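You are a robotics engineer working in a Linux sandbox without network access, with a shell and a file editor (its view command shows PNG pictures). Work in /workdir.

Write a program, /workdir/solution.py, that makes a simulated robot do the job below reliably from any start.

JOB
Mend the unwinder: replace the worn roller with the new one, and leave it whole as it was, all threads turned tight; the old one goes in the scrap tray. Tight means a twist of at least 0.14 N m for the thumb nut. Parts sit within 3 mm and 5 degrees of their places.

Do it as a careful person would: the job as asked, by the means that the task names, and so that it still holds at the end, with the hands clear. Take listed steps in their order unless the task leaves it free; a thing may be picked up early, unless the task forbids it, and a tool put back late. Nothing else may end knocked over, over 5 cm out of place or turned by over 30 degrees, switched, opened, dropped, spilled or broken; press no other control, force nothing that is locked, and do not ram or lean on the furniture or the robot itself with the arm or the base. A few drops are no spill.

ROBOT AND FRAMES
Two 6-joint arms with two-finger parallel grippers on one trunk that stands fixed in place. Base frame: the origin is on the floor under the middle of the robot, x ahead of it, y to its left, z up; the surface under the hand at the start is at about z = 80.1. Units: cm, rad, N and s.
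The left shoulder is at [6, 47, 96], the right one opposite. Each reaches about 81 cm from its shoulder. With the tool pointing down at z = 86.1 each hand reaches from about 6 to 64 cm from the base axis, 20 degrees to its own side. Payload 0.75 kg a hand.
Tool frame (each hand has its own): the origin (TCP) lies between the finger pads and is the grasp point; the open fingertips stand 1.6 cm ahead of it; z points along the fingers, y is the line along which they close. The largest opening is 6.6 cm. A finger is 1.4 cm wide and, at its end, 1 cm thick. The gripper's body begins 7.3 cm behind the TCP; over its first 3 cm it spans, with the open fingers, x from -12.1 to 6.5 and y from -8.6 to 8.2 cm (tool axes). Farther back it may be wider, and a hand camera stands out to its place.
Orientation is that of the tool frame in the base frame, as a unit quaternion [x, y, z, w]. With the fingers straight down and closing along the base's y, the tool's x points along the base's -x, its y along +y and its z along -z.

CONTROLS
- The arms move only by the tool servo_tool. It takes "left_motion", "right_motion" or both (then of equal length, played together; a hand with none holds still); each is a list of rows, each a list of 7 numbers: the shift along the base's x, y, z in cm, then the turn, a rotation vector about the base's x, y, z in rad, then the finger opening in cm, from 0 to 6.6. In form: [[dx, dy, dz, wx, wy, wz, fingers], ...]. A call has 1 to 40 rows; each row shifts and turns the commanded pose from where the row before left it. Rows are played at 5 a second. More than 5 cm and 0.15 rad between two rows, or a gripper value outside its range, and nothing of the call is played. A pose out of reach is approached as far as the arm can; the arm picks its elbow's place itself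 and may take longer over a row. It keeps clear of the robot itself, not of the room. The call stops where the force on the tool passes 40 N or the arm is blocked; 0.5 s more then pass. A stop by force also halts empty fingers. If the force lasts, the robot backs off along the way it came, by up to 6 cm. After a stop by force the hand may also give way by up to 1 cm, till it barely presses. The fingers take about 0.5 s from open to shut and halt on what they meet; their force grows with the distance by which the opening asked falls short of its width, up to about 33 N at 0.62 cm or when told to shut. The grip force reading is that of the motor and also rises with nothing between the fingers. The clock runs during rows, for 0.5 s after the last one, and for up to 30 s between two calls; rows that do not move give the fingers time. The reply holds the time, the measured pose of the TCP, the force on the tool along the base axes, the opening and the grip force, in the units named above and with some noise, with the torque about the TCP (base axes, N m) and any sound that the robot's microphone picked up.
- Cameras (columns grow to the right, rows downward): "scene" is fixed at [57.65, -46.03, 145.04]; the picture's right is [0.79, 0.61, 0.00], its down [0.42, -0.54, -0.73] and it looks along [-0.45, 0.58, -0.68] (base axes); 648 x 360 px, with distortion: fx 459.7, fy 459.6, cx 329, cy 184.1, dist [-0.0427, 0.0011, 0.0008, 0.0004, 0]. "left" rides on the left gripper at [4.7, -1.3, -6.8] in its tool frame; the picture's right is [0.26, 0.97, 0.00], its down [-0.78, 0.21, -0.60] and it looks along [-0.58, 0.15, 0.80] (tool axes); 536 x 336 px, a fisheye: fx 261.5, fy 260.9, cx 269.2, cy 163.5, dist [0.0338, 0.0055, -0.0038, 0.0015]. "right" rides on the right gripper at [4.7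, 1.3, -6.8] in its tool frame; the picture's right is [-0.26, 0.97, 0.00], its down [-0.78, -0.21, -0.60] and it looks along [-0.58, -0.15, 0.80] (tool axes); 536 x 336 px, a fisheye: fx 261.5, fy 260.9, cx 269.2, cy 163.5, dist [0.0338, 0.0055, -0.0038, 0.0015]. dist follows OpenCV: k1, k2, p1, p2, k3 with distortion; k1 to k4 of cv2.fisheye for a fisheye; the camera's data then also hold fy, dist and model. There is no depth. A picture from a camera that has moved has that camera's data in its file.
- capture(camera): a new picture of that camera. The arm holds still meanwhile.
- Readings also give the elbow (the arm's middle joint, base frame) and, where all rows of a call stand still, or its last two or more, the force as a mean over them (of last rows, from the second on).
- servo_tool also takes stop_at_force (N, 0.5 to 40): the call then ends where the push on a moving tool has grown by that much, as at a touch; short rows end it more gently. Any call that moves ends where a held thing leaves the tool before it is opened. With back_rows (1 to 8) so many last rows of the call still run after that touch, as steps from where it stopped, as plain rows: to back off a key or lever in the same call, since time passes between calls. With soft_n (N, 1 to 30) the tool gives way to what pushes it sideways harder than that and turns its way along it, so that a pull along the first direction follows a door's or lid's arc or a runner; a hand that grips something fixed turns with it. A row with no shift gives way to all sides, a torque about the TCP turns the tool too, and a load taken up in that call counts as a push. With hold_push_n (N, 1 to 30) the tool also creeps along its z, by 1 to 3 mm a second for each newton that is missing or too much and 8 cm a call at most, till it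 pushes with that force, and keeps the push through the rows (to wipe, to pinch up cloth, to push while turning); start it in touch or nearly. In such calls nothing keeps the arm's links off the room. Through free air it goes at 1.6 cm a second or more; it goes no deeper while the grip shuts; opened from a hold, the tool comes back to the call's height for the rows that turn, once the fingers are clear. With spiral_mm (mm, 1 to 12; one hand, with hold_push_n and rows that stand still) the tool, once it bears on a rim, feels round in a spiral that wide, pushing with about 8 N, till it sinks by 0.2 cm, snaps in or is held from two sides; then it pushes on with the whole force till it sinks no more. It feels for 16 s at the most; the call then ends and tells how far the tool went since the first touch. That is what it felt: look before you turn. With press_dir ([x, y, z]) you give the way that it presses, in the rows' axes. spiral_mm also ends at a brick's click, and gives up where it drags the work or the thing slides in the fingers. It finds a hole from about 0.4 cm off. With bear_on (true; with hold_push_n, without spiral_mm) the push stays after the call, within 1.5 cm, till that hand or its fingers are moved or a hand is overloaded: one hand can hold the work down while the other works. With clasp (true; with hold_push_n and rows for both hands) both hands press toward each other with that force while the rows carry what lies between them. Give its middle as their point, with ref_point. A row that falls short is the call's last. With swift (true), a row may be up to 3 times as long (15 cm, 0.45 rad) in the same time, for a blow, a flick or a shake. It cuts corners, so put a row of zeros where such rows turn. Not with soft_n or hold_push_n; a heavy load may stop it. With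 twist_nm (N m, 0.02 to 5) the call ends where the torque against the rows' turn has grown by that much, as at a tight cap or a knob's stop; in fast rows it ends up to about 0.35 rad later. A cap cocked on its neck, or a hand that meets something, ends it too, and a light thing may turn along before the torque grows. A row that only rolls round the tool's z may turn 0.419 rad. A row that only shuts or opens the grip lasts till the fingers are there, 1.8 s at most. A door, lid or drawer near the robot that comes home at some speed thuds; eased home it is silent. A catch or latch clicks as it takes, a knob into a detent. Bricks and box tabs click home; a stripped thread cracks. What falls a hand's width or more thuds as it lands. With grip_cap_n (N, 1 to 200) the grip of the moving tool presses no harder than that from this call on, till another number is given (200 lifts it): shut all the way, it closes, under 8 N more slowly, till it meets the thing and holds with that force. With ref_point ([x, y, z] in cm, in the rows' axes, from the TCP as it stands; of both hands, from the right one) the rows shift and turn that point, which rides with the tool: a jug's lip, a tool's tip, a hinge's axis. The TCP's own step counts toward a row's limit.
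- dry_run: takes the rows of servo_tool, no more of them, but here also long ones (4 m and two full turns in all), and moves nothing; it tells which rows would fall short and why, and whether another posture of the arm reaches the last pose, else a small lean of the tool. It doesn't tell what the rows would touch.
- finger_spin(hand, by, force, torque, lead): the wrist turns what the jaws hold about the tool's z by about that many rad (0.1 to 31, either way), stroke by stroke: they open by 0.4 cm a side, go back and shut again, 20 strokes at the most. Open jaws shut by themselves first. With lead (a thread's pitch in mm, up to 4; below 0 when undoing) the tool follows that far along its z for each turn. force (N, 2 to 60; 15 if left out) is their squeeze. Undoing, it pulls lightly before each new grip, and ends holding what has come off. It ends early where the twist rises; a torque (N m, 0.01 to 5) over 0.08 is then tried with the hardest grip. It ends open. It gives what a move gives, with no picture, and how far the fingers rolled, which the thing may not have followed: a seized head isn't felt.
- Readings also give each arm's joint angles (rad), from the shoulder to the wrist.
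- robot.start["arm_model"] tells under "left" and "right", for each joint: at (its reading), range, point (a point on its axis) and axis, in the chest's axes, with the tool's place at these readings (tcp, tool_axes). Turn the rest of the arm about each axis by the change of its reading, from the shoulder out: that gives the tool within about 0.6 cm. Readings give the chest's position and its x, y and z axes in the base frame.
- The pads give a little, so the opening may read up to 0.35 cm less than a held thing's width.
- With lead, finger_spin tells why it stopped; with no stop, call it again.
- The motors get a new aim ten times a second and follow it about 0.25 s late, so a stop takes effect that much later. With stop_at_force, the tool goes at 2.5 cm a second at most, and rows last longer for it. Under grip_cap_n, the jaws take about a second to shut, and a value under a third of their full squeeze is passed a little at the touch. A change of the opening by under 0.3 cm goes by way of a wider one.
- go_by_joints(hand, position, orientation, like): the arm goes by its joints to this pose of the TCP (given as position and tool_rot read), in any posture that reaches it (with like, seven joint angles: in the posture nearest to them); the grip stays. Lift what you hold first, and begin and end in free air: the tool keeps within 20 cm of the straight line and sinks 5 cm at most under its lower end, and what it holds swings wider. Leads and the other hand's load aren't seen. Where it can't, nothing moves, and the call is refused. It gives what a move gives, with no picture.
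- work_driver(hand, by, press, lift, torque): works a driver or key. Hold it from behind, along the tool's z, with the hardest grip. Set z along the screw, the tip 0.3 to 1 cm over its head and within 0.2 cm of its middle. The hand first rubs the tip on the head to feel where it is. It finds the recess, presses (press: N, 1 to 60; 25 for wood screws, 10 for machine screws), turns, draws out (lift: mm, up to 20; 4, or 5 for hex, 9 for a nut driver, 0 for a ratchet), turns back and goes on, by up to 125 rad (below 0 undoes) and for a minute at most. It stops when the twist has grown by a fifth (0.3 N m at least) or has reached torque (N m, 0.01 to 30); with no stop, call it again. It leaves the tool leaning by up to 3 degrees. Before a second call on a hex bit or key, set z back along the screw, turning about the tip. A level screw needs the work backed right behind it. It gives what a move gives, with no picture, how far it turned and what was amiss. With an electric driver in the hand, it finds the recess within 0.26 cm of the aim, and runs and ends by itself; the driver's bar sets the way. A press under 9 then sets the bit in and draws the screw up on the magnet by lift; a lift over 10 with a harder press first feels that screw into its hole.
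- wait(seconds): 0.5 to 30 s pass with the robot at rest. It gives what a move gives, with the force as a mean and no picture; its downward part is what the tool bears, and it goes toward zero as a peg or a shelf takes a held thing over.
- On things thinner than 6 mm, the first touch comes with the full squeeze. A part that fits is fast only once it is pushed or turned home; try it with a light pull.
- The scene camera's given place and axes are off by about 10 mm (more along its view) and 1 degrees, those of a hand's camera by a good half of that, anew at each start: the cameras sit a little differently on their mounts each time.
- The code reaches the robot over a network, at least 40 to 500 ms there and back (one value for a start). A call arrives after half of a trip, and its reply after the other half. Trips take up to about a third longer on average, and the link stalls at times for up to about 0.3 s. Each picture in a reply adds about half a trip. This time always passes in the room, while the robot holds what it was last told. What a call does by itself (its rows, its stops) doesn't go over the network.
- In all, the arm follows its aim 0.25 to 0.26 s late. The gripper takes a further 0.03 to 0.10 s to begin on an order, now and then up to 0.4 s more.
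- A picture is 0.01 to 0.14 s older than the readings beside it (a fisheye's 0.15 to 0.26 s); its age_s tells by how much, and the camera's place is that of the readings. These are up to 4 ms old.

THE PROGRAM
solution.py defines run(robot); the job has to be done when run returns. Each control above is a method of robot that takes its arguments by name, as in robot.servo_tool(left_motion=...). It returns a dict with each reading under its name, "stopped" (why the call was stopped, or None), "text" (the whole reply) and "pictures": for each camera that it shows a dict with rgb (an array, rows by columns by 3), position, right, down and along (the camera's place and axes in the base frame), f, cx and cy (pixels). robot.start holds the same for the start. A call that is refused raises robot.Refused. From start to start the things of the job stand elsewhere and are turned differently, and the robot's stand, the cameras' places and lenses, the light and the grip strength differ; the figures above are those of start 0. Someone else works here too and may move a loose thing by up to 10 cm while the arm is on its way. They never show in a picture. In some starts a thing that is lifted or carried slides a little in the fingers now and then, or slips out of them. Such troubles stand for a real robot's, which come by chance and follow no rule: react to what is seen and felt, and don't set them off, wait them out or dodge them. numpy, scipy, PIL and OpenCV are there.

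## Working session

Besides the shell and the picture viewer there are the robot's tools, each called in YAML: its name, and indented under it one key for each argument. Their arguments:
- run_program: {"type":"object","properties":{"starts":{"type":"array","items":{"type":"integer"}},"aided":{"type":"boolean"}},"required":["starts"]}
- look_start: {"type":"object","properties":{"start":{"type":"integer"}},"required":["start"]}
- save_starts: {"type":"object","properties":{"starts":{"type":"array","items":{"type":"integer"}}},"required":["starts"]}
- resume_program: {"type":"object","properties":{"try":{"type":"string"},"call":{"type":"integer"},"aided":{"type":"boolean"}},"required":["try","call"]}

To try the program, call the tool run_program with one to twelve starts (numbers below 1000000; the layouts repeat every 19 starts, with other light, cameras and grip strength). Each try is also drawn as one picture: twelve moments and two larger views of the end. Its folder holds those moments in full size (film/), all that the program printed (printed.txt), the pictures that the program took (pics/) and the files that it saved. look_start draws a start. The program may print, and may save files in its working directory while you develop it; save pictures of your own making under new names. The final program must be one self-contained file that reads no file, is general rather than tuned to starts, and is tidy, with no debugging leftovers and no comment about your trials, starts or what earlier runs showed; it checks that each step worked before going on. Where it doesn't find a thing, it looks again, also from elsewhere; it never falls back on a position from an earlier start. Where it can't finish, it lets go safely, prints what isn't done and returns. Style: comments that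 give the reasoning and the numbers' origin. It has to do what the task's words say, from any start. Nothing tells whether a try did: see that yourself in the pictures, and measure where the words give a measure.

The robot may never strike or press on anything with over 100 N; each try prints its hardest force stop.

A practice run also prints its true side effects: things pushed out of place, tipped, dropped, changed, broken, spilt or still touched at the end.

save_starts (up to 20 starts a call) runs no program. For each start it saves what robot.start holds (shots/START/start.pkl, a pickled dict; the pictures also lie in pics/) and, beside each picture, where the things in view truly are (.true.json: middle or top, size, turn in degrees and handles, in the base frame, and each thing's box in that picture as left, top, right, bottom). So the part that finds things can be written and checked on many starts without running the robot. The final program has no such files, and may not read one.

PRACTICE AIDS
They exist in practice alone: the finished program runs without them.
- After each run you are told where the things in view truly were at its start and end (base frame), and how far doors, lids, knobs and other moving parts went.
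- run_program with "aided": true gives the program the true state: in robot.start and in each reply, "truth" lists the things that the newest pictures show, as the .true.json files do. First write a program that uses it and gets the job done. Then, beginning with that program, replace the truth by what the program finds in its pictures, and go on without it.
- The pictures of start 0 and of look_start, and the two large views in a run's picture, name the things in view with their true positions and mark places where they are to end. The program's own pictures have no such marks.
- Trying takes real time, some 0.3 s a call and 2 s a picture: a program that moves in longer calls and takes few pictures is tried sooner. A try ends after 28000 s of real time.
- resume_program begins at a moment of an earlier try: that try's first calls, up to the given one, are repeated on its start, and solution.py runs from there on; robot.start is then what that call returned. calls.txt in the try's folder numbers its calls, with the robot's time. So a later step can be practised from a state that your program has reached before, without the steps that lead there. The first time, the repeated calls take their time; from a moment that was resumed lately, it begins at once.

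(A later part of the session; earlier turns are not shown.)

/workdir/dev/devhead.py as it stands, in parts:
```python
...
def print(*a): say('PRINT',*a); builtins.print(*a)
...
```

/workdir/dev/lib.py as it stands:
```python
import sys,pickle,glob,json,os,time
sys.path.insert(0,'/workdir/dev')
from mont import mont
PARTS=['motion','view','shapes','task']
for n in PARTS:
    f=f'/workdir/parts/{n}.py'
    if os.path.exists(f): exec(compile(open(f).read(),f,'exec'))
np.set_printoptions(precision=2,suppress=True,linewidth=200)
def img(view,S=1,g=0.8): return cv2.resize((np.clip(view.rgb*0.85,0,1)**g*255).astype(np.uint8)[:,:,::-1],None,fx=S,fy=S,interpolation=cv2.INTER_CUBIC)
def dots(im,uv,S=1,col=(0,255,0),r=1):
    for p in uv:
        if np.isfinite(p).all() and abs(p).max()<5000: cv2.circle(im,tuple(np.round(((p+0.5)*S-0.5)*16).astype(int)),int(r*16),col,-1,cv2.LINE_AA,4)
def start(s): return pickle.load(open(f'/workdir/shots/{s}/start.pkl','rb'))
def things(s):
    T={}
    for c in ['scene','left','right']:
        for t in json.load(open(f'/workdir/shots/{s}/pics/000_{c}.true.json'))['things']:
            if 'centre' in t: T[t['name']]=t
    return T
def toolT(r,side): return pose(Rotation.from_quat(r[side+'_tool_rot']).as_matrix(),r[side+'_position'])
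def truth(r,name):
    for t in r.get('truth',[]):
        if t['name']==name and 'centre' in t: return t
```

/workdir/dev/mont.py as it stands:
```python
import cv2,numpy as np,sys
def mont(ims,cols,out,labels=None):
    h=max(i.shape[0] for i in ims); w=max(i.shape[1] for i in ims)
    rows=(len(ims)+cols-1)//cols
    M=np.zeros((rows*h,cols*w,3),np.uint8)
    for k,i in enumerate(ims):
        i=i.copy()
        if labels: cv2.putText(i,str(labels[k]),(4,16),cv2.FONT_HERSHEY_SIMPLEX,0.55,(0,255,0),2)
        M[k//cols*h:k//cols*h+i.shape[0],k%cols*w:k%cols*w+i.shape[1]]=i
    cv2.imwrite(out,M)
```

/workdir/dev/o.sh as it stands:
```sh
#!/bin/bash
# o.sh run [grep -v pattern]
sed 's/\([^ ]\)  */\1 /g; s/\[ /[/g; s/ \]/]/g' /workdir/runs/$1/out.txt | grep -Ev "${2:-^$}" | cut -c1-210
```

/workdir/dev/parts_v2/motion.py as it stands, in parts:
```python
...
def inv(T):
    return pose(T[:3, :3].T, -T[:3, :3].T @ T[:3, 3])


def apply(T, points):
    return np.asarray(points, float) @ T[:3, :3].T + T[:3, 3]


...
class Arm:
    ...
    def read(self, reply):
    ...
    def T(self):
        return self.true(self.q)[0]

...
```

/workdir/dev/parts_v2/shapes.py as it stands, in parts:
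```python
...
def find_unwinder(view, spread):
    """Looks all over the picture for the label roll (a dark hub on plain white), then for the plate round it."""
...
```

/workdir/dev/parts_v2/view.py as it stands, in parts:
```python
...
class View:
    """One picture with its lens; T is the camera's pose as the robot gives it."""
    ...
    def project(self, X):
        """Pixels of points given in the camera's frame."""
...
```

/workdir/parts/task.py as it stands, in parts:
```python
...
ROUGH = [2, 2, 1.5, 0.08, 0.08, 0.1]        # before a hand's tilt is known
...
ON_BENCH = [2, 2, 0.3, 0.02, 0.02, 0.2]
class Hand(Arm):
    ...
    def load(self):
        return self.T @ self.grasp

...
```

run_program:
  starts: [0,2,4,7,8,12,13,14]
  aided: true

```text
start 0: the program ran to its end; ended at 49 s after 16 calls; force stops 0; side effects: none; picture: runs/018_start0/film.png
truly, at the start (base frame, cm): new roller middle [42.0, 6.6, 82.0], turned -75.0 degrees; thumb nut middle [29.2, -3.3, 86.8], turned -90.0 degrees; worn roller middle [29.2, -3.3, 84.0], turned -90.0 degrees; scrap tray top [27.3, -14.3, 80.4], turned 93.0 degrees; unwinder middle [31.0, 1.5, 83.7], turned -90.0 degrees; read button middle [48.2, -0.2, 81.4], slid to -0.0 (shut 0.0, open 0.4); scrap tray middle [27.3, -14.3, 81.2], turned 93.0 degrees; reagent reservoir middle [52.0, -13.5, 81.5], turned -94.0 degrees; well plate lid middle [52.0, 33.8, 81.7], turned -93.0 degrees; six-well plate middle [52.0, 33.8, 81.0], turned -93.0 degrees; shaker power switch middle [67.4, 1.8, 86.1], turned to 0.0 degrees (shut 0.0, open 60.0); lab beaker middle [69.5, 11.5, 84.7], turned -90.0 degrees; barcode label middle [66.9, 17.6, 80.6], turned 1.0 degrees; wash bottle middle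 [63.5, -17.4, 90.5], turned 110.0 degrees; shaker speed dial middle [67.4, -9.6, 86.1], turned to 0.0 degrees (shut 0.0, open 300.0); twelve-well plate middle [66.8, 24.0, 81.0], turned -89.0 degrees
truly, at the end (base frame, cm): new roller middle [42.0, 6.6, 82.0], turned -75.0 degrees; thumb nut middle [29.2, -3.3, 86.8], turned -90.0 degrees; worn roller middle [29.2, -3.3, 84.0], turned -90.0 degrees; scrap tray top [27.3, -14.3, 80.4], turned 93.0 degrees; scrap tray middle [27.3, -14.3, 81.2], turned 93.0 degrees; unwinder middle [31.0, 1.5, 83.7], turned -90.0 degrees; read button middle [48.2, -0.2, 81.4], slid to -0.0 (shut 0.0, open 0.4); reagent reservoir middle [52.0, -13.5, 81.5], turned -94.0 degrees; well plate lid middle [52.0, 33.8, 81.7], turned -93.0 degrees; six-well plate middle [52.0, 33.8, 81.0], turned -93.0 degrees; labeller power switch middle [52.8, 44.9, 83.9], turned to 60.0 degrees (shut 0.0, open 60.0); wash bottle middle [63.5, -17.4, 90.5], turned 110.0 degrees; shaker speed dial middle [67.4, -9.6, 86.1], turned to 0.0 degrees (shut 0.0, open 300.0); shaker power switch middle [67.4, 1.8, 86.1], turned to 0.0 degrees (shut 0.0, open 60.0)
truly, parts that move: read button slides from 0 (shut) to 4 (open) mm: -0 at the start, -0 to -0 on the way, -0 at the end; shaker power switch turns from 0 (shut) to 60 (open) degrees: 0 at the start, 0 to 0 on the way, 0 at the end; shaker speed dial turns from 0 (shut) to 300 (open) degrees: 0 at the start, 0 to 0 on the way, 0 at the end; labeller power switch turns from 0 (shut) to 60 (open) degrees: 60 at the start, 60 to 60 on the way, 60 at the end

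start 2: the program ran to its end; ended at 19 s after 6 calls; force stops 0; side effects: none; picture: runs/018_start2/film.png
truly, at the start (base frame, cm): new roller middle [38.3, -13.7, 82.0], turned 30.0 degrees; thumb nut middle [44.2, -3.3, 86.8], turned -90.0 degrees; worn roller middle [44.2, -3.3, 84.0], turned -90.0 degrees; scrap tray top [46.7, -16.8, 80.4], turned 78.0 degrees; unwinder middle [46.0, 1.5, 83.7], turned -90.0 degrees; scrap tray middle [46.7, -16.8, 81.2], turned 78.0 degrees; read button middle [63.2, -0.2, 81.4], slid to -0.0 (shut 0.0, open 0.4)
truly, at the end (base frame, cm): new roller middle [38.3, -13.7, 82.0], turned 30.0 degrees; thumb nut middle [44.2, -3.3, 86.8], turned -90.0 degrees; worn roller middle [44.2, -3.3, 84.0], turned -90.0 degrees; scrap tray top [46.7, -16.8, 80.4], turned 78.0 degrees; unwinder middle [46.0, 1.5, 83.7], turned -90.0 degrees; scrap tray middle [46.7, -16.8, 81.2], turned 78.0 degrees; read button middle [63.2, -0.2, 81.4], slid to -0.0 (shut 0.0, open 0.4); reagent reservoir middle [67.0, -13.5, 81.5], turned -94.0 degrees
truly, parts that move: read button slides from 0 (shut) to 4 (open) mm: -0 at the start, -0 to -0 on the way, -0 at the end

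start 4: the program ran to its end; ended at 45 s after 16 calls; force stops 0; side effects: none; picture: runs/018_start4/film.png
truly, at the start (base frame, cm): new roller middle [34.2, -0.2, 82.0], turned -178.0 degrees; thumb nut middle [39.2, 6.7, 86.8], turned -90.0 degrees; worn roller middle [39.2, 6.7, 84.0], turned -90.0 degrees; scrap tray top [43.8, -7.4, 80.4], turned -86.0 degrees; scrap tray middle [43.8, -7.4, 81.2], turned -86.0 degrees; unwinder middle [41.0, 11.5, 83.7], turned -90.0 degrees; reagent reservoir middle [62.0, -3.5, 81.5], turned -94.0 degrees; wash bottle middle [73.5, -7.4, 90.5], turned 110.0 degrees; well plate lid middle [62.0, 43.8, 81.7], turned -93.0 degrees; six-well plate middle [62.0, 43.8, 81.0], turned -93.0 degrees
truly, at the end (base frame, cm): new roller middle [34.2, -0.2, 82.0], turned -178.0 degrees; thumb nut middle [39.2, 6.7, 86.8], turned -90.0 degrees; worn roller middle [39.2, 6.7, 84.0], turned -90.0 degrees; scrap tray top [43.8, -7.4, 80.4], turned -86.0 degrees; scrap tray middle [43.8, -7.4, 81.2], turned -86.0 degrees; unwinder middle [41.0, 11.5, 83.7], turned -90.0 degrees; reagent reservoir middle [62.0, -3.5, 81.5], turned -94.0 degrees; read button middle [58.2, 9.8, 81.4], slid to -0.0 (shut 0.0, open 0.4)
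truly, parts that move: shaker power switch turns from 0 (shut) to 60 (open) degrees: 0 at the start, 0 to 0 on the way, 0 at the end; shaker speed dial turns from 0 (shut) to 300 (open) degrees: 0 at the start, 0 to 0 on the way, 0 at the end; read button slides from 0 (shut) to 4 (open) mm: -0 at the start, -0 to -0 on the way, -0 at the end

start 7: the program ran to its end; ended at 47 s after 16 calls; force stops 0; side effects: none; picture: runs/018_start7/film.png
truly, at the start (base frame, cm): new roller middle [34.1, -16.2, 82.0], turned -134.0 degrees; thumb nut middle [34.2, -8.3, 86.8], turned -90.0 degrees; worn roller middle [34.2, -8.3, 84.0], turned -90.0 degrees; scrap tray top [43.0, -19.0, 80.4], turned -90.0 degrees; unwinder middle [36.0, -3.5, 83.7], turned -90.0 degrees; read button middle [53.2, -5.2, 81.4], slid to -0.0 (shut 0.0, open 0.4); scrap tray middle [43.0, -19.0, 81.2], turned -90.0 degrees; reagent reservoir middle [57.0, -18.5, 81.5], turned -94.0 degrees
truly, at the end (base frame, cm): new roller middle [34.1, -16.2, 82.0], turned -134.0 degrees; thumb nut middle [34.2, -8.3, 86.8], turned -90.0 degrees; worn roller middle [34.2, -8.3, 84.0], turned -90.0 degrees; scrap tray top [43.0, -19.0, 80.4], turned -90.0 degrees; unwinder middle [36.0, -3.5, 83.7], turned -90.0 degrees; scrap tray middle [43.0, -19.0, 81.2], turned -90.0 degrees; read button middle [53.2, -5.2, 81.4], slid to -0.0 (shut 0.0, open 0.4); reagent reservoir middle [57.0, -18.5, 81.5], turned -94.0 degrees; well plate lid middle [57.0, 28.8, 81.7], turned -93.0 degrees; labeller power switch middle [57.8, 39.9, 83.9], turned to 60.0 degrees (shut 0.0, open 60.0); six-well plate middle [57.0, 28.8, 81.0], turned -93.0 degrees; wash bottle middle [68.5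, -22.4, 90.5], turned 110.0 degrees; shaker speed dial middle [72.4, -14.6, 86.1], turned to 0.0 degrees (shut 0.0, open 300.0); shaker power switch middle [72.4, -3.2, 86.1], turned to 0.0 degrees (shut 0.0, open 60.0)
truly, parts that move: read button slides from 0 (shut) to 4 (open) mm: -0 at the start, -0 to -0 on the way, -0 at the end; labeller power switch turns from 0 (shut) to 60 (open) degrees: 60 at the start, 60 to 60 on the way, 60 at the end; shaker power switch turns from 0 (shut) to 60 (open) degrees: 0 at the start, 0 to 0 on the way, 0 at the end; shaker speed dial turns from 0 (shut) to 300 (open) degrees: 0 at the start, 0 to 0 on the way, 0 at the end

start 8: the program ran to its end; ended at 41 s after 16 calls; force stops 0; side effects: none; picture: runs/018_start8/film.png
truly, at the start (base frame, cm): new roller middle [37.5, 5.3, 82.0], turned -18.0 degrees; thumb nut middle [39.2, 11.7, 86.8], turned -90.0 degrees; worn roller middle [39.2, 11.7, 84.0], turned -90.0 degrees; scrap tray top [48.0, 1.0, 80.4], turned -90.0 degrees; scrap tray middle [48.0, 1.0, 81.2], turned -90.0 degrees; unwinder middle [41.0, 16.5, 83.7], turned -90.0 degrees; reagent reservoir middle [62.0, 1.5, 81.5], turned -94.0 degrees; wash bottle middle [73.5, -2.4, 90.5], turned 110.0 degrees
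truly, at the end (base frame, cm): new roller middle [37.5, 5.3, 82.0], turned -18.0 degrees; thumb nut middle [39.2, 11.7, 86.8], turned -90.0 degrees; worn roller middle [39.2, 11.7, 84.0], turned -90.0 degrees; scrap tray top [48.0, 1.0, 80.4], turned -90.0 degrees; scrap tray middle [48.0, 1.0, 81.2], turned -90.0 degrees; unwinder middle [41.0, 16.5, 83.7], turned -90.0 degrees; reagent reservoir middle [62.0, 1.5, 81.5], turned -94.0 degrees; read button middle [58.2, 14.8, 81.4], slid to -0.0 (shut 0.0, open 0.4)
truly, parts that move: shaker power switch turns from 0 (shut) to 60 (open) degrees: 0 at the start, 0 to 0 on the way, 0 at the end; shaker speed dial turns from 0 (shut) to 300 (open) degrees: 0 at the start, 0 to 0 on the way, 0 at the end; read button slides from 0 (shut) to 4 (open) mm: -0 at the start, -0 to -0 on the way, -0 at the end

start 12: the program ran to its end; ended at 44 s after 16 calls; force stops 0; side effects: none; picture: runs/018_start12/film.png
truly, at the start (base frame, cm): new roller middle [57.8, 11.2, 82.0], turned -165.0 degrees; thumb nut middle [44.2, 6.7, 86.8], turned -90.0 degrees; worn roller middle [44.2, 6.7, 84.0], turned -90.0 degrees; scrap tray top [44.9, -6.1, 80.4], turned -47.0 degrees; scrap tray middle [44.9, -6.1, 81.2], turned -47.0 degrees; unwinder middle [46.0, 11.5, 83.7], turned -90.0 degrees; reagent reservoir middle [67.0, -3.5, 81.5], turned -94.0 degrees; read button middle [63.2, 9.8, 81.4], slid to -0.0 (shut 0.0, open 0.4)
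truly, at the end (base frame, cm): new roller middle [57.8, 11.2, 82.0], turned -165.0 degrees; thumb nut middle [44.2, 6.7, 86.8], turned -90.0 degrees; worn roller middle [44.2, 6.7, 84.0], turned -90.0 degrees; scrap tray top [44.9, -6.1, 80.4], turned -47.0 degrees; scrap tray middle [44.9, -6.1, 81.2], turned -47.0 degrees; unwinder middle [46.0, 11.5, 83.7], turned -90.0 degrees; reagent reservoir middle [67.0, -3.5, 81.5], turned -94.0 degrees; read button middle [63.2, 9.8, 81.4], slid to -0.0 (shut 0.0, open 0.4)
truly, parts that move: read button slides from 0 (shut) to 4 (open) mm: -0 at the start, -0 to -0 on the way, -0 at the end; shaker power switch turns from 0 (shut) to 60 (open) degrees: 0 at the start, 0 to 0 on the way, 0 at the end; shaker speed dial turns from 0 (shut) to 300 (open) degrees: 0 at the start, 0 to 0 on the way, 0 at the end

start 13: the program ran to its end; ended at 47 s after 16 calls; force stops 0; side effects: none; picture: runs/018_start13/film.png
truly, at the start (base frame, cm): new roller middle [24.8, -10.1, 82.0], turned -14.0 degrees; thumb nut middle [29.2, 1.7, 86.8], turned -90.0 degrees; worn roller middle [29.2, 1.7, 84.0], turned -90.0 degrees; scrap tray top [38.0, -9.0, 80.4], turned -90.0 degrees; unwinder middle [31.0, 6.5, 83.7], turned -90.0 degrees; scrap tray middle [38.0, -9.0, 81.2], turned -90.0 degrees; read button middle [48.2, 4.8, 81.4], slid to -0.0 (shut 0.0, open 0.4); reagent reservoir middle [52.0, -8.5, 81.5], turned -94.0 degrees; wash bottle middle [63.5, -12.4, 90.5], turned 110.0 degrees; shaker power switch middle [67.4, 6.8, 86.1], turned to 0.0 degrees (shut 0.0, open 60.0)
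truly, at the end (base frame, cm): new roller middle [24.8, -10.1, 82.0], turned -14.0 degrees; thumb nut middle [29.2, 1.7, 86.8], turned -90.0 degrees; worn roller middle [29.2, 1.7, 84.0], turned -90.0 degrees; scrap tray top [38.0, -9.0, 80.4], turned -90.0 degrees; scrap tray middle [38.0, -9.0, 81.2], turned -90.0 degrees; unwinder middle [31.0, 6.5, 83.7], turned -90.0 degrees; read button middle [48.2, 4.8, 81.4], slid to -0.0 (shut 0.0, open 0.4); reagent reservoir middle [52.0, -8.5, 81.5], turned -94.0 degrees; well plate lid middle [52.0, 38.8, 81.7], turned -93.0 degrees; six-well plate middle [52.0, 38.8, 81.0], turned -93.0 degrees; labeller power switch middle [52.8, 49.9, 83.9], turned to 60.0 degrees (shut 0.0, open 60.0); wash bottle middle [63.5, -12.4, 90.5], turned 110.0 degrees; shaker speed dial middle [67.4, -4.6, 86.1], turned to 0.0 degrees (shut 0.0, open 300.0)
truly, parts that move: read button slides from 0 (shut) to 4 (open) mm: -0 at the start, -0 to -0 on the way, -0 at the end; shaker power switch turns from 0 (shut) to 60 (open) degrees: 0 at the start, 0 to 0 on the way, 0 at the end; labeller power switch turns from 0 (shut) to 60 (open) degrees: 60 at the start, 60 to 60 on the way, 60 at the end; shaker speed dial turns from 0 (shut) to 300 (open) degrees: 0 at the start, 0 to 0 on the way, 0 at the end

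start 14: the program ran to its end; ended at 20 s after 6 calls; force stops 0; side effects: none; picture: runs/018_start14/film.png
truly, at the start (base frame, cm): new roller middle [35.4, 0.2, 82.0], turned 19.0 degrees; thumb nut middle [39.2, 11.7, 86.8], turned -90.0 degrees; worn roller middle [39.2, 11.7, 84.0], turned -90.0 degrees; scrap tray top [48.0, 1.0, 80.4], turned -90.0 degrees; unwinder middle [41.0, 16.5, 83.7], turned -90.0 degrees; read button middle [58.2, 14.8, 81.4], slid to -0.0 (shut 0.0, open 0.4); scrap tray middle [48.0, 1.0, 81.2], turned -90.0 degrees; reagent reservoir middle [62.0, 1.5, 81.5], turned -94.0 degrees; well plate lid middle [62.0, 48.8, 81.7], turned -93.0 degrees; six-well plate middle [62.0, 48.8, 81.0], turned -93.0 degrees; shaker power switch middle [77.4, 16.8, 86.1], turned to 0.0 degrees (shut 0.0, open 60.0)
truly, at the end (base frame, cm): new roller middle [35.4, 0.2, 82.0], turned 19.0 degrees; thumb nut middle [39.2, 11.7, 86.8], turned -90.0 degrees; worn roller middle [39.2, 11.7, 84.0], turned -90.0 degrees; scrap tray top [48.0, 1.0, 80.4], turned -90.0 degrees; scrap tray middle [48.0, 1.0, 81.2], turned -90.0 degrees; unwinder middle [41.0, 16.5, 83.7], turned -90.0 degrees; read button middle [58.2, 14.8, 81.4], slid to -0.0 (shut 0.0, open 0.4); reagent reservoir middle [62.0, 1.5, 81.5], turned -94.0 degrees; wash bottle middle [73.5, -2.4, 90.5], turned 110.0 degrees; shaker speed dial middle [77.4, 5.4, 86.1], turned to 0.0 degrees (shut 0.0, open 300.0); shaker power switch middle [77.4, 16.8, 86.1], turned to 0.0 degrees (shut 0.0, open 60.0)
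truly, parts that move: read button slides from 0 (shut) to 4 (open) mm: -0 at the start, -0 to -0 on the way, -0 at the end; shaker power switch turns from 0 (shut) to 60 (open) degrees: 0 at the start, 0 to 0 on the way, 0 at the end; shaker speed dial turns from 0 (shut) to 300 (open) degrees: 0 at the start, 0 to 0 on the way, 0 at the end
```

```bash
cd /workdir; for s in 0 2 4 7 8 12 13 14; do echo == $s; dev/o.sh 018_start$s '^ *>' | tail -12; done; ls -l --time-style=full-iso runs/018_*/out.txt | cut -c30-
```

```text
== 0
scene (array([29.54, -3.85, 79.68]), 0.838150289017341, 173)
sight 1 n 6 l (0.96, 115) [29.46 -3.17] tilt [-2.6 -1.2] lift 0.24 tcp [-1.06 1.75 17.26] st 57.3 
sight 3 n 13 r (0.17, 169) [29.25 -3.53] tilt [0.3 -0.1] lift 0.23 tcp [-0.91 -2.47 17.31] st 51.2 
== 2
    j.use(h); h.overview(j.spindle); LOG[-1]['over']=True
    ~~~~~^^^
  File "solution.py", line 984, in use
    hand.sight()
    ~~~~~~~~~~^^
  File "solution.py", line 1213, in g
    try: r=f(self,*a,**k)
           ~^^^^^^^^^^^^^
  File "solution.py", line 767, in sight
    raise Trouble("the %s hand doesn't see the unwinder" % self.side)
<run_path>.Trouble: the left hand doesn't see the unwinder

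== 4
scene (array([39.15, 8.03, 80.19]), 0.9328859060402684, 149)
sight 1 n 6 l (0.94, 159) [39.17 6.65] tilt [-1.4 -0.1] lift 0.22 tcp [-1.72 3.41 17.23] st 52.9 
sight 3 n 13 r (0.09, 140) [39.34 6.35] tilt [-1. 1.] lift 0.35 tcp [-5.14 -6.64 17.24] st 58.4 
== 7
scene (array([32.77, -8.94, 79.82]), 0.8100558659217877, 179)
sight 1 n 6 l (0.24, 126) [33.96 -7.97] tilt [5.2 -1.] lift -0.22 tcp [-4.55 5.78 16.7] st 58.4 
sight 3 n 13 r (0.23, 162) [34.05 -7.71] tilt [2.3 1.5] lift 0.12 tcp [-3.13 -3.93 17.08] st 48.1 
== 8
scene (array([38.25, 9.87, 79.89]), 0.9382022471910112, 178)
sight 1 n 6 l (0.92, 163) [39.24 11.49] tilt [0.2 0.4] lift -0.04 tcp [-2.56 0.06 16.8] st 51.4 
sight 3 n 13 r (0.12, 121) [39.75 11.6] tilt [2.7 0.7] lift 0.73 tcp [-6.84 -11.15 18.03] st 58.5 
== 12
scene (array([43.39, 8.44, 80.39]), 0.6983240223463687, 179)
sight 1 n 6 l (0.93, 167) [44.04 6.81] tilt [3. 0.1] lift 0.0 tcp [-2.27 3.34 16.92] st 55.5 
sight 3 n 13 r (0.09, 80) [44.92 5.77] tilt [-1.7 -0.3] lift 0.49 tcp [-8.67 -7.91 17.47] st 58.0 
== 13
scene (array([30.25, 2.58, 80.07]), 0.6896551724137931, 174)
sight 1 n 6 l (0.9, 137) [29.36 1.57] tilt [-2.8 -0.1] lift 0.19 tcp [-0.55 3.67 17.15] st 51.9 
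sight 3 n 13 r (0.37, 134) [29.22 1.99] tilt [2.2 0.4] lift 0.36 tcp [-0.05 -1.68 17.35] st 56.7 
== 14
    j.use(h); h.overview(j.spindle); LOG[-1]['over']=True
    ~~~~~^^^
  File "solution.py", line 984, in use
    hand.sight()
    ~~~~~~~~~~^^
  File "solution.py", line 1213, in g
    try: r=f(self,*a,**k)
           ~^^^^^^^^^^^^^
  File "solution.py", line 767, in sight
    raise Trouble("the %s hand doesn't see the unwinder" % self.side)
<run_path>.Trouble: the left hand doesn't see the unwinder

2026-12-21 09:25:03.873708615 +0000 runs/018_start0/out.txt
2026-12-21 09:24:20.281706529 +0000 runs/018_start12/out.txt
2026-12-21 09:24:20.853706556 +0000 runs/018_start13/out.txt
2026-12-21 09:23:46.673704920 +0000 runs/018_start14/out.txt
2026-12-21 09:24:23.013706659 +0000 runs/018_start2/out.txt
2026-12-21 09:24:54.681708175 +0000 runs/018_start4/out.txt
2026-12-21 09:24:21.161706571 +0000 runs/018_start7/out.txt
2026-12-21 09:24:47.117707813 +0000 runs/018_start8/out.txt
```

```bash
cd /workdir && export OMP_NUM_THREADS=1 && head -3 runs/018_start2/out.txt runs/018_start14/out.txt; grep scene runs/018_start{2,14}/out.txt; cat >> dev/lib.py <<'E'
def log(run): return pickle.load(open(f'/workdir/runs/{run}/log.pkl','rb'))
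def view_of(e):
    v=View(e['pic'])
    if e['side']!='scene': v.T=e['T']@inv(e['mount']); v.hidden=e['hidden']
    return v
def draw(im,v,shape,T,S=1,col=(0,255,0)):
    C=inv(v.T)@T; o=shape(inv(C)[:3,3]); dots(im,v.project(apply(C,o.points)),S,col)
E
python3 - <<'E'
exec(open('dev/lib.py').read())
ims=[]
for s in (2,14):
    L=log(f'018_start{s}')
    for e in L:
        v=view_of(e); im=img(v)
        f=find_unwinder(v,ROUGH if e['side']!='scene' else ON_BENCH)
        print(s,e['side'],f and (f.T[:3,3],f.match,f.count))
        if f: draw(im,v,unwinder_outline,f.T)
        ims.append(im)
mont(ims,2,'view/a.png')
E
```

```text
==> runs/018_start2/out.txt <==
> scene n 0 t 0
scene (array([42.2 , -3.53, 79.67]), 0.9130434782608695, 138)
Traceback (most recent call last):

==> runs/018_start14/out.txt <==
> scene n 0 t 0
scene None
Traceback (most recent call last):
runs/018_start2/out.txt:> scene n 0 t 0
runs/018_start2/out.txt:scene (array([42.2 , -3.53, 79.67]), 0.9130434782608695, 138)
runs/018_start14/out.txt:> scene n 0 t 0
runs/018_start14/out.txt:scene None
2 scene (array([42.2 , -3.53, 79.67]), 0.9130434782608695, 138)
2 left None
14 scene None
14 left None
```

View /workdir/view/a.png

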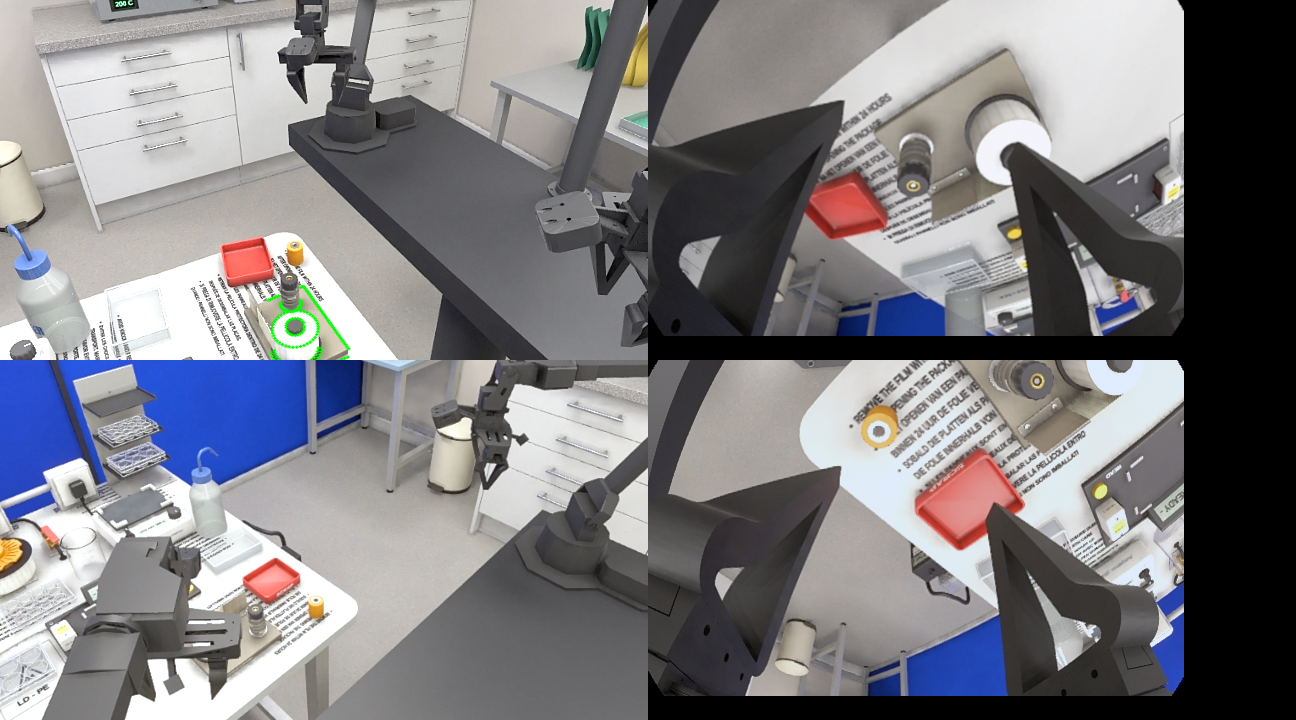

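```bash
cd /workdir && for r in 016_start1 017_start1; do grep -E '^ *(shut|turn|free|wait|hold)' runs/$r/out.txt | sed -E 's/F \[[^]]*\]//; s/tcp \[[^]]*\]//; s/nut \(\[[^]]*\],//; s/  */ /g' | awk '{printf "%s/%s/%s/%s ", $1=="shut"?"\nS":"",$8,$10,$13} END{print ""}'; done; python3 - <<'E'
import pickle,numpy as np
for s in range(19):
    p=pickle.load(open(f'/workdir/shots/{s}/start.pkl','rb'))
    print(s,np.round(p['pictures']['scene']['position']),p['left_torque'],p['right_torque'],end=' | ')
    if s%2: print()
E
```

```text
/// 
S/-0.02/-97.2/-38.0, /0.09/-86.2/-49.0, /0.06/-75.0/-60.0, /0.07/-63.4/-72.0, /0.03/-52.1/-83.0, /0.04/-40.8/-94.0, /0.1/-29.1/-106.0, /0.09/-17.5/-117.0, /0.09/-6.0/-129.0, /0.07/5.0/-140.0, /0.08/16.7/-152.0, /0.07/28.0/-163.0, /0.02/39.4/-174.0, /0.1/51.0/174.0, /0.08/62.4/163.0, /0.09/74.1/151.0, /0.06/85.3/140.0, 
S/-0.03/-97.2/140.0, /0.08/-86.3/128.0, /0.11/-74.9/117.0, /0.08/-63.4/106.0, /0.04/-51.9/94.0, /0.09/-40.5/83.0, /0.05/-29.0/71.0, /0.22/-17.8/60.0, /0.31/-6.8/49.0, 

0 [ 58. -46. 145.] [-0.01, -0.03, 0.03] [0.03, -0.02, 0.0] | 1 [ 74.  -6. 158.] [-0.07, -0.03, -0.03] [0.03, -0.06, 0.03] | 
2 [ 63.  46. 140.] [0.06, 0.01, 0.02] [0.03, -0.04, -0.01] | 3 [ 70. -32. 156.] [-0.05, 0.02, 0.0] [0.01, -0.02, 0.02] | 
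4 [ 75.  36. 150.] [0.05, -0.04, 0.02] [-0.01, 0.0, -0.05] | 5 [ 86.  -1. 149.] [0.05, 0.04, 0.0] [0.03, 0.01, 0.0] | 
6 [ 75.  -4. 153.] [0.04, -0.01, 0.0] [0.02, -0.05, -0.02] | 7 [-10. -43. 151.] [0.02, 0.06, 0.01] [0.04, 0.01, -0.02] | 
8 [ 74.  40. 148.] [0.0, 0.03, 0.0] [0.01, -0.04, 0.0] | 9 [-10.  34. 153.] [0.04, 0.03, 0.02] [0.03, -0.03, 0.0] | 
10 [ -5. -35. 154.] [0.04, 0.05, -0.01] [-0.06, 0.01, 0.04] | 11 [ 80. -17. 187.] [-0.03, 0.01, 0.02] [0.01, 0.01, -0.02] | 
12 [ 91.  -2. 146.] [0.0, -0.01, -0.03] [0.01, 0.01, -0.02] | 13 [ 99. -32. 168.] [0.06, -0.01, 0.0] [-0.02, 0.01, 0.01] | 
14 [-11.  42. 149.] [-0.04, -0.01, 0.02] [-0.01, 0.01, -0.04] | 15 [ 75. -13. 154.] [0.01, 0.04, 0.01] [0.0, 0.0, -0.02] | 
16 [ 87. -42. 139.] [0.05, 0.02, -0.01] [0.03, -0.04, 0.01] | 17 [-14. -47. 136.] [0.04, -0.02, -0.04] [0.0, 0.04, -0.02] | 
18 [ 78.  32. 152.] [-0.03, -0.04, 0.05] [-0.01, 0.01, 0.02] | 
```

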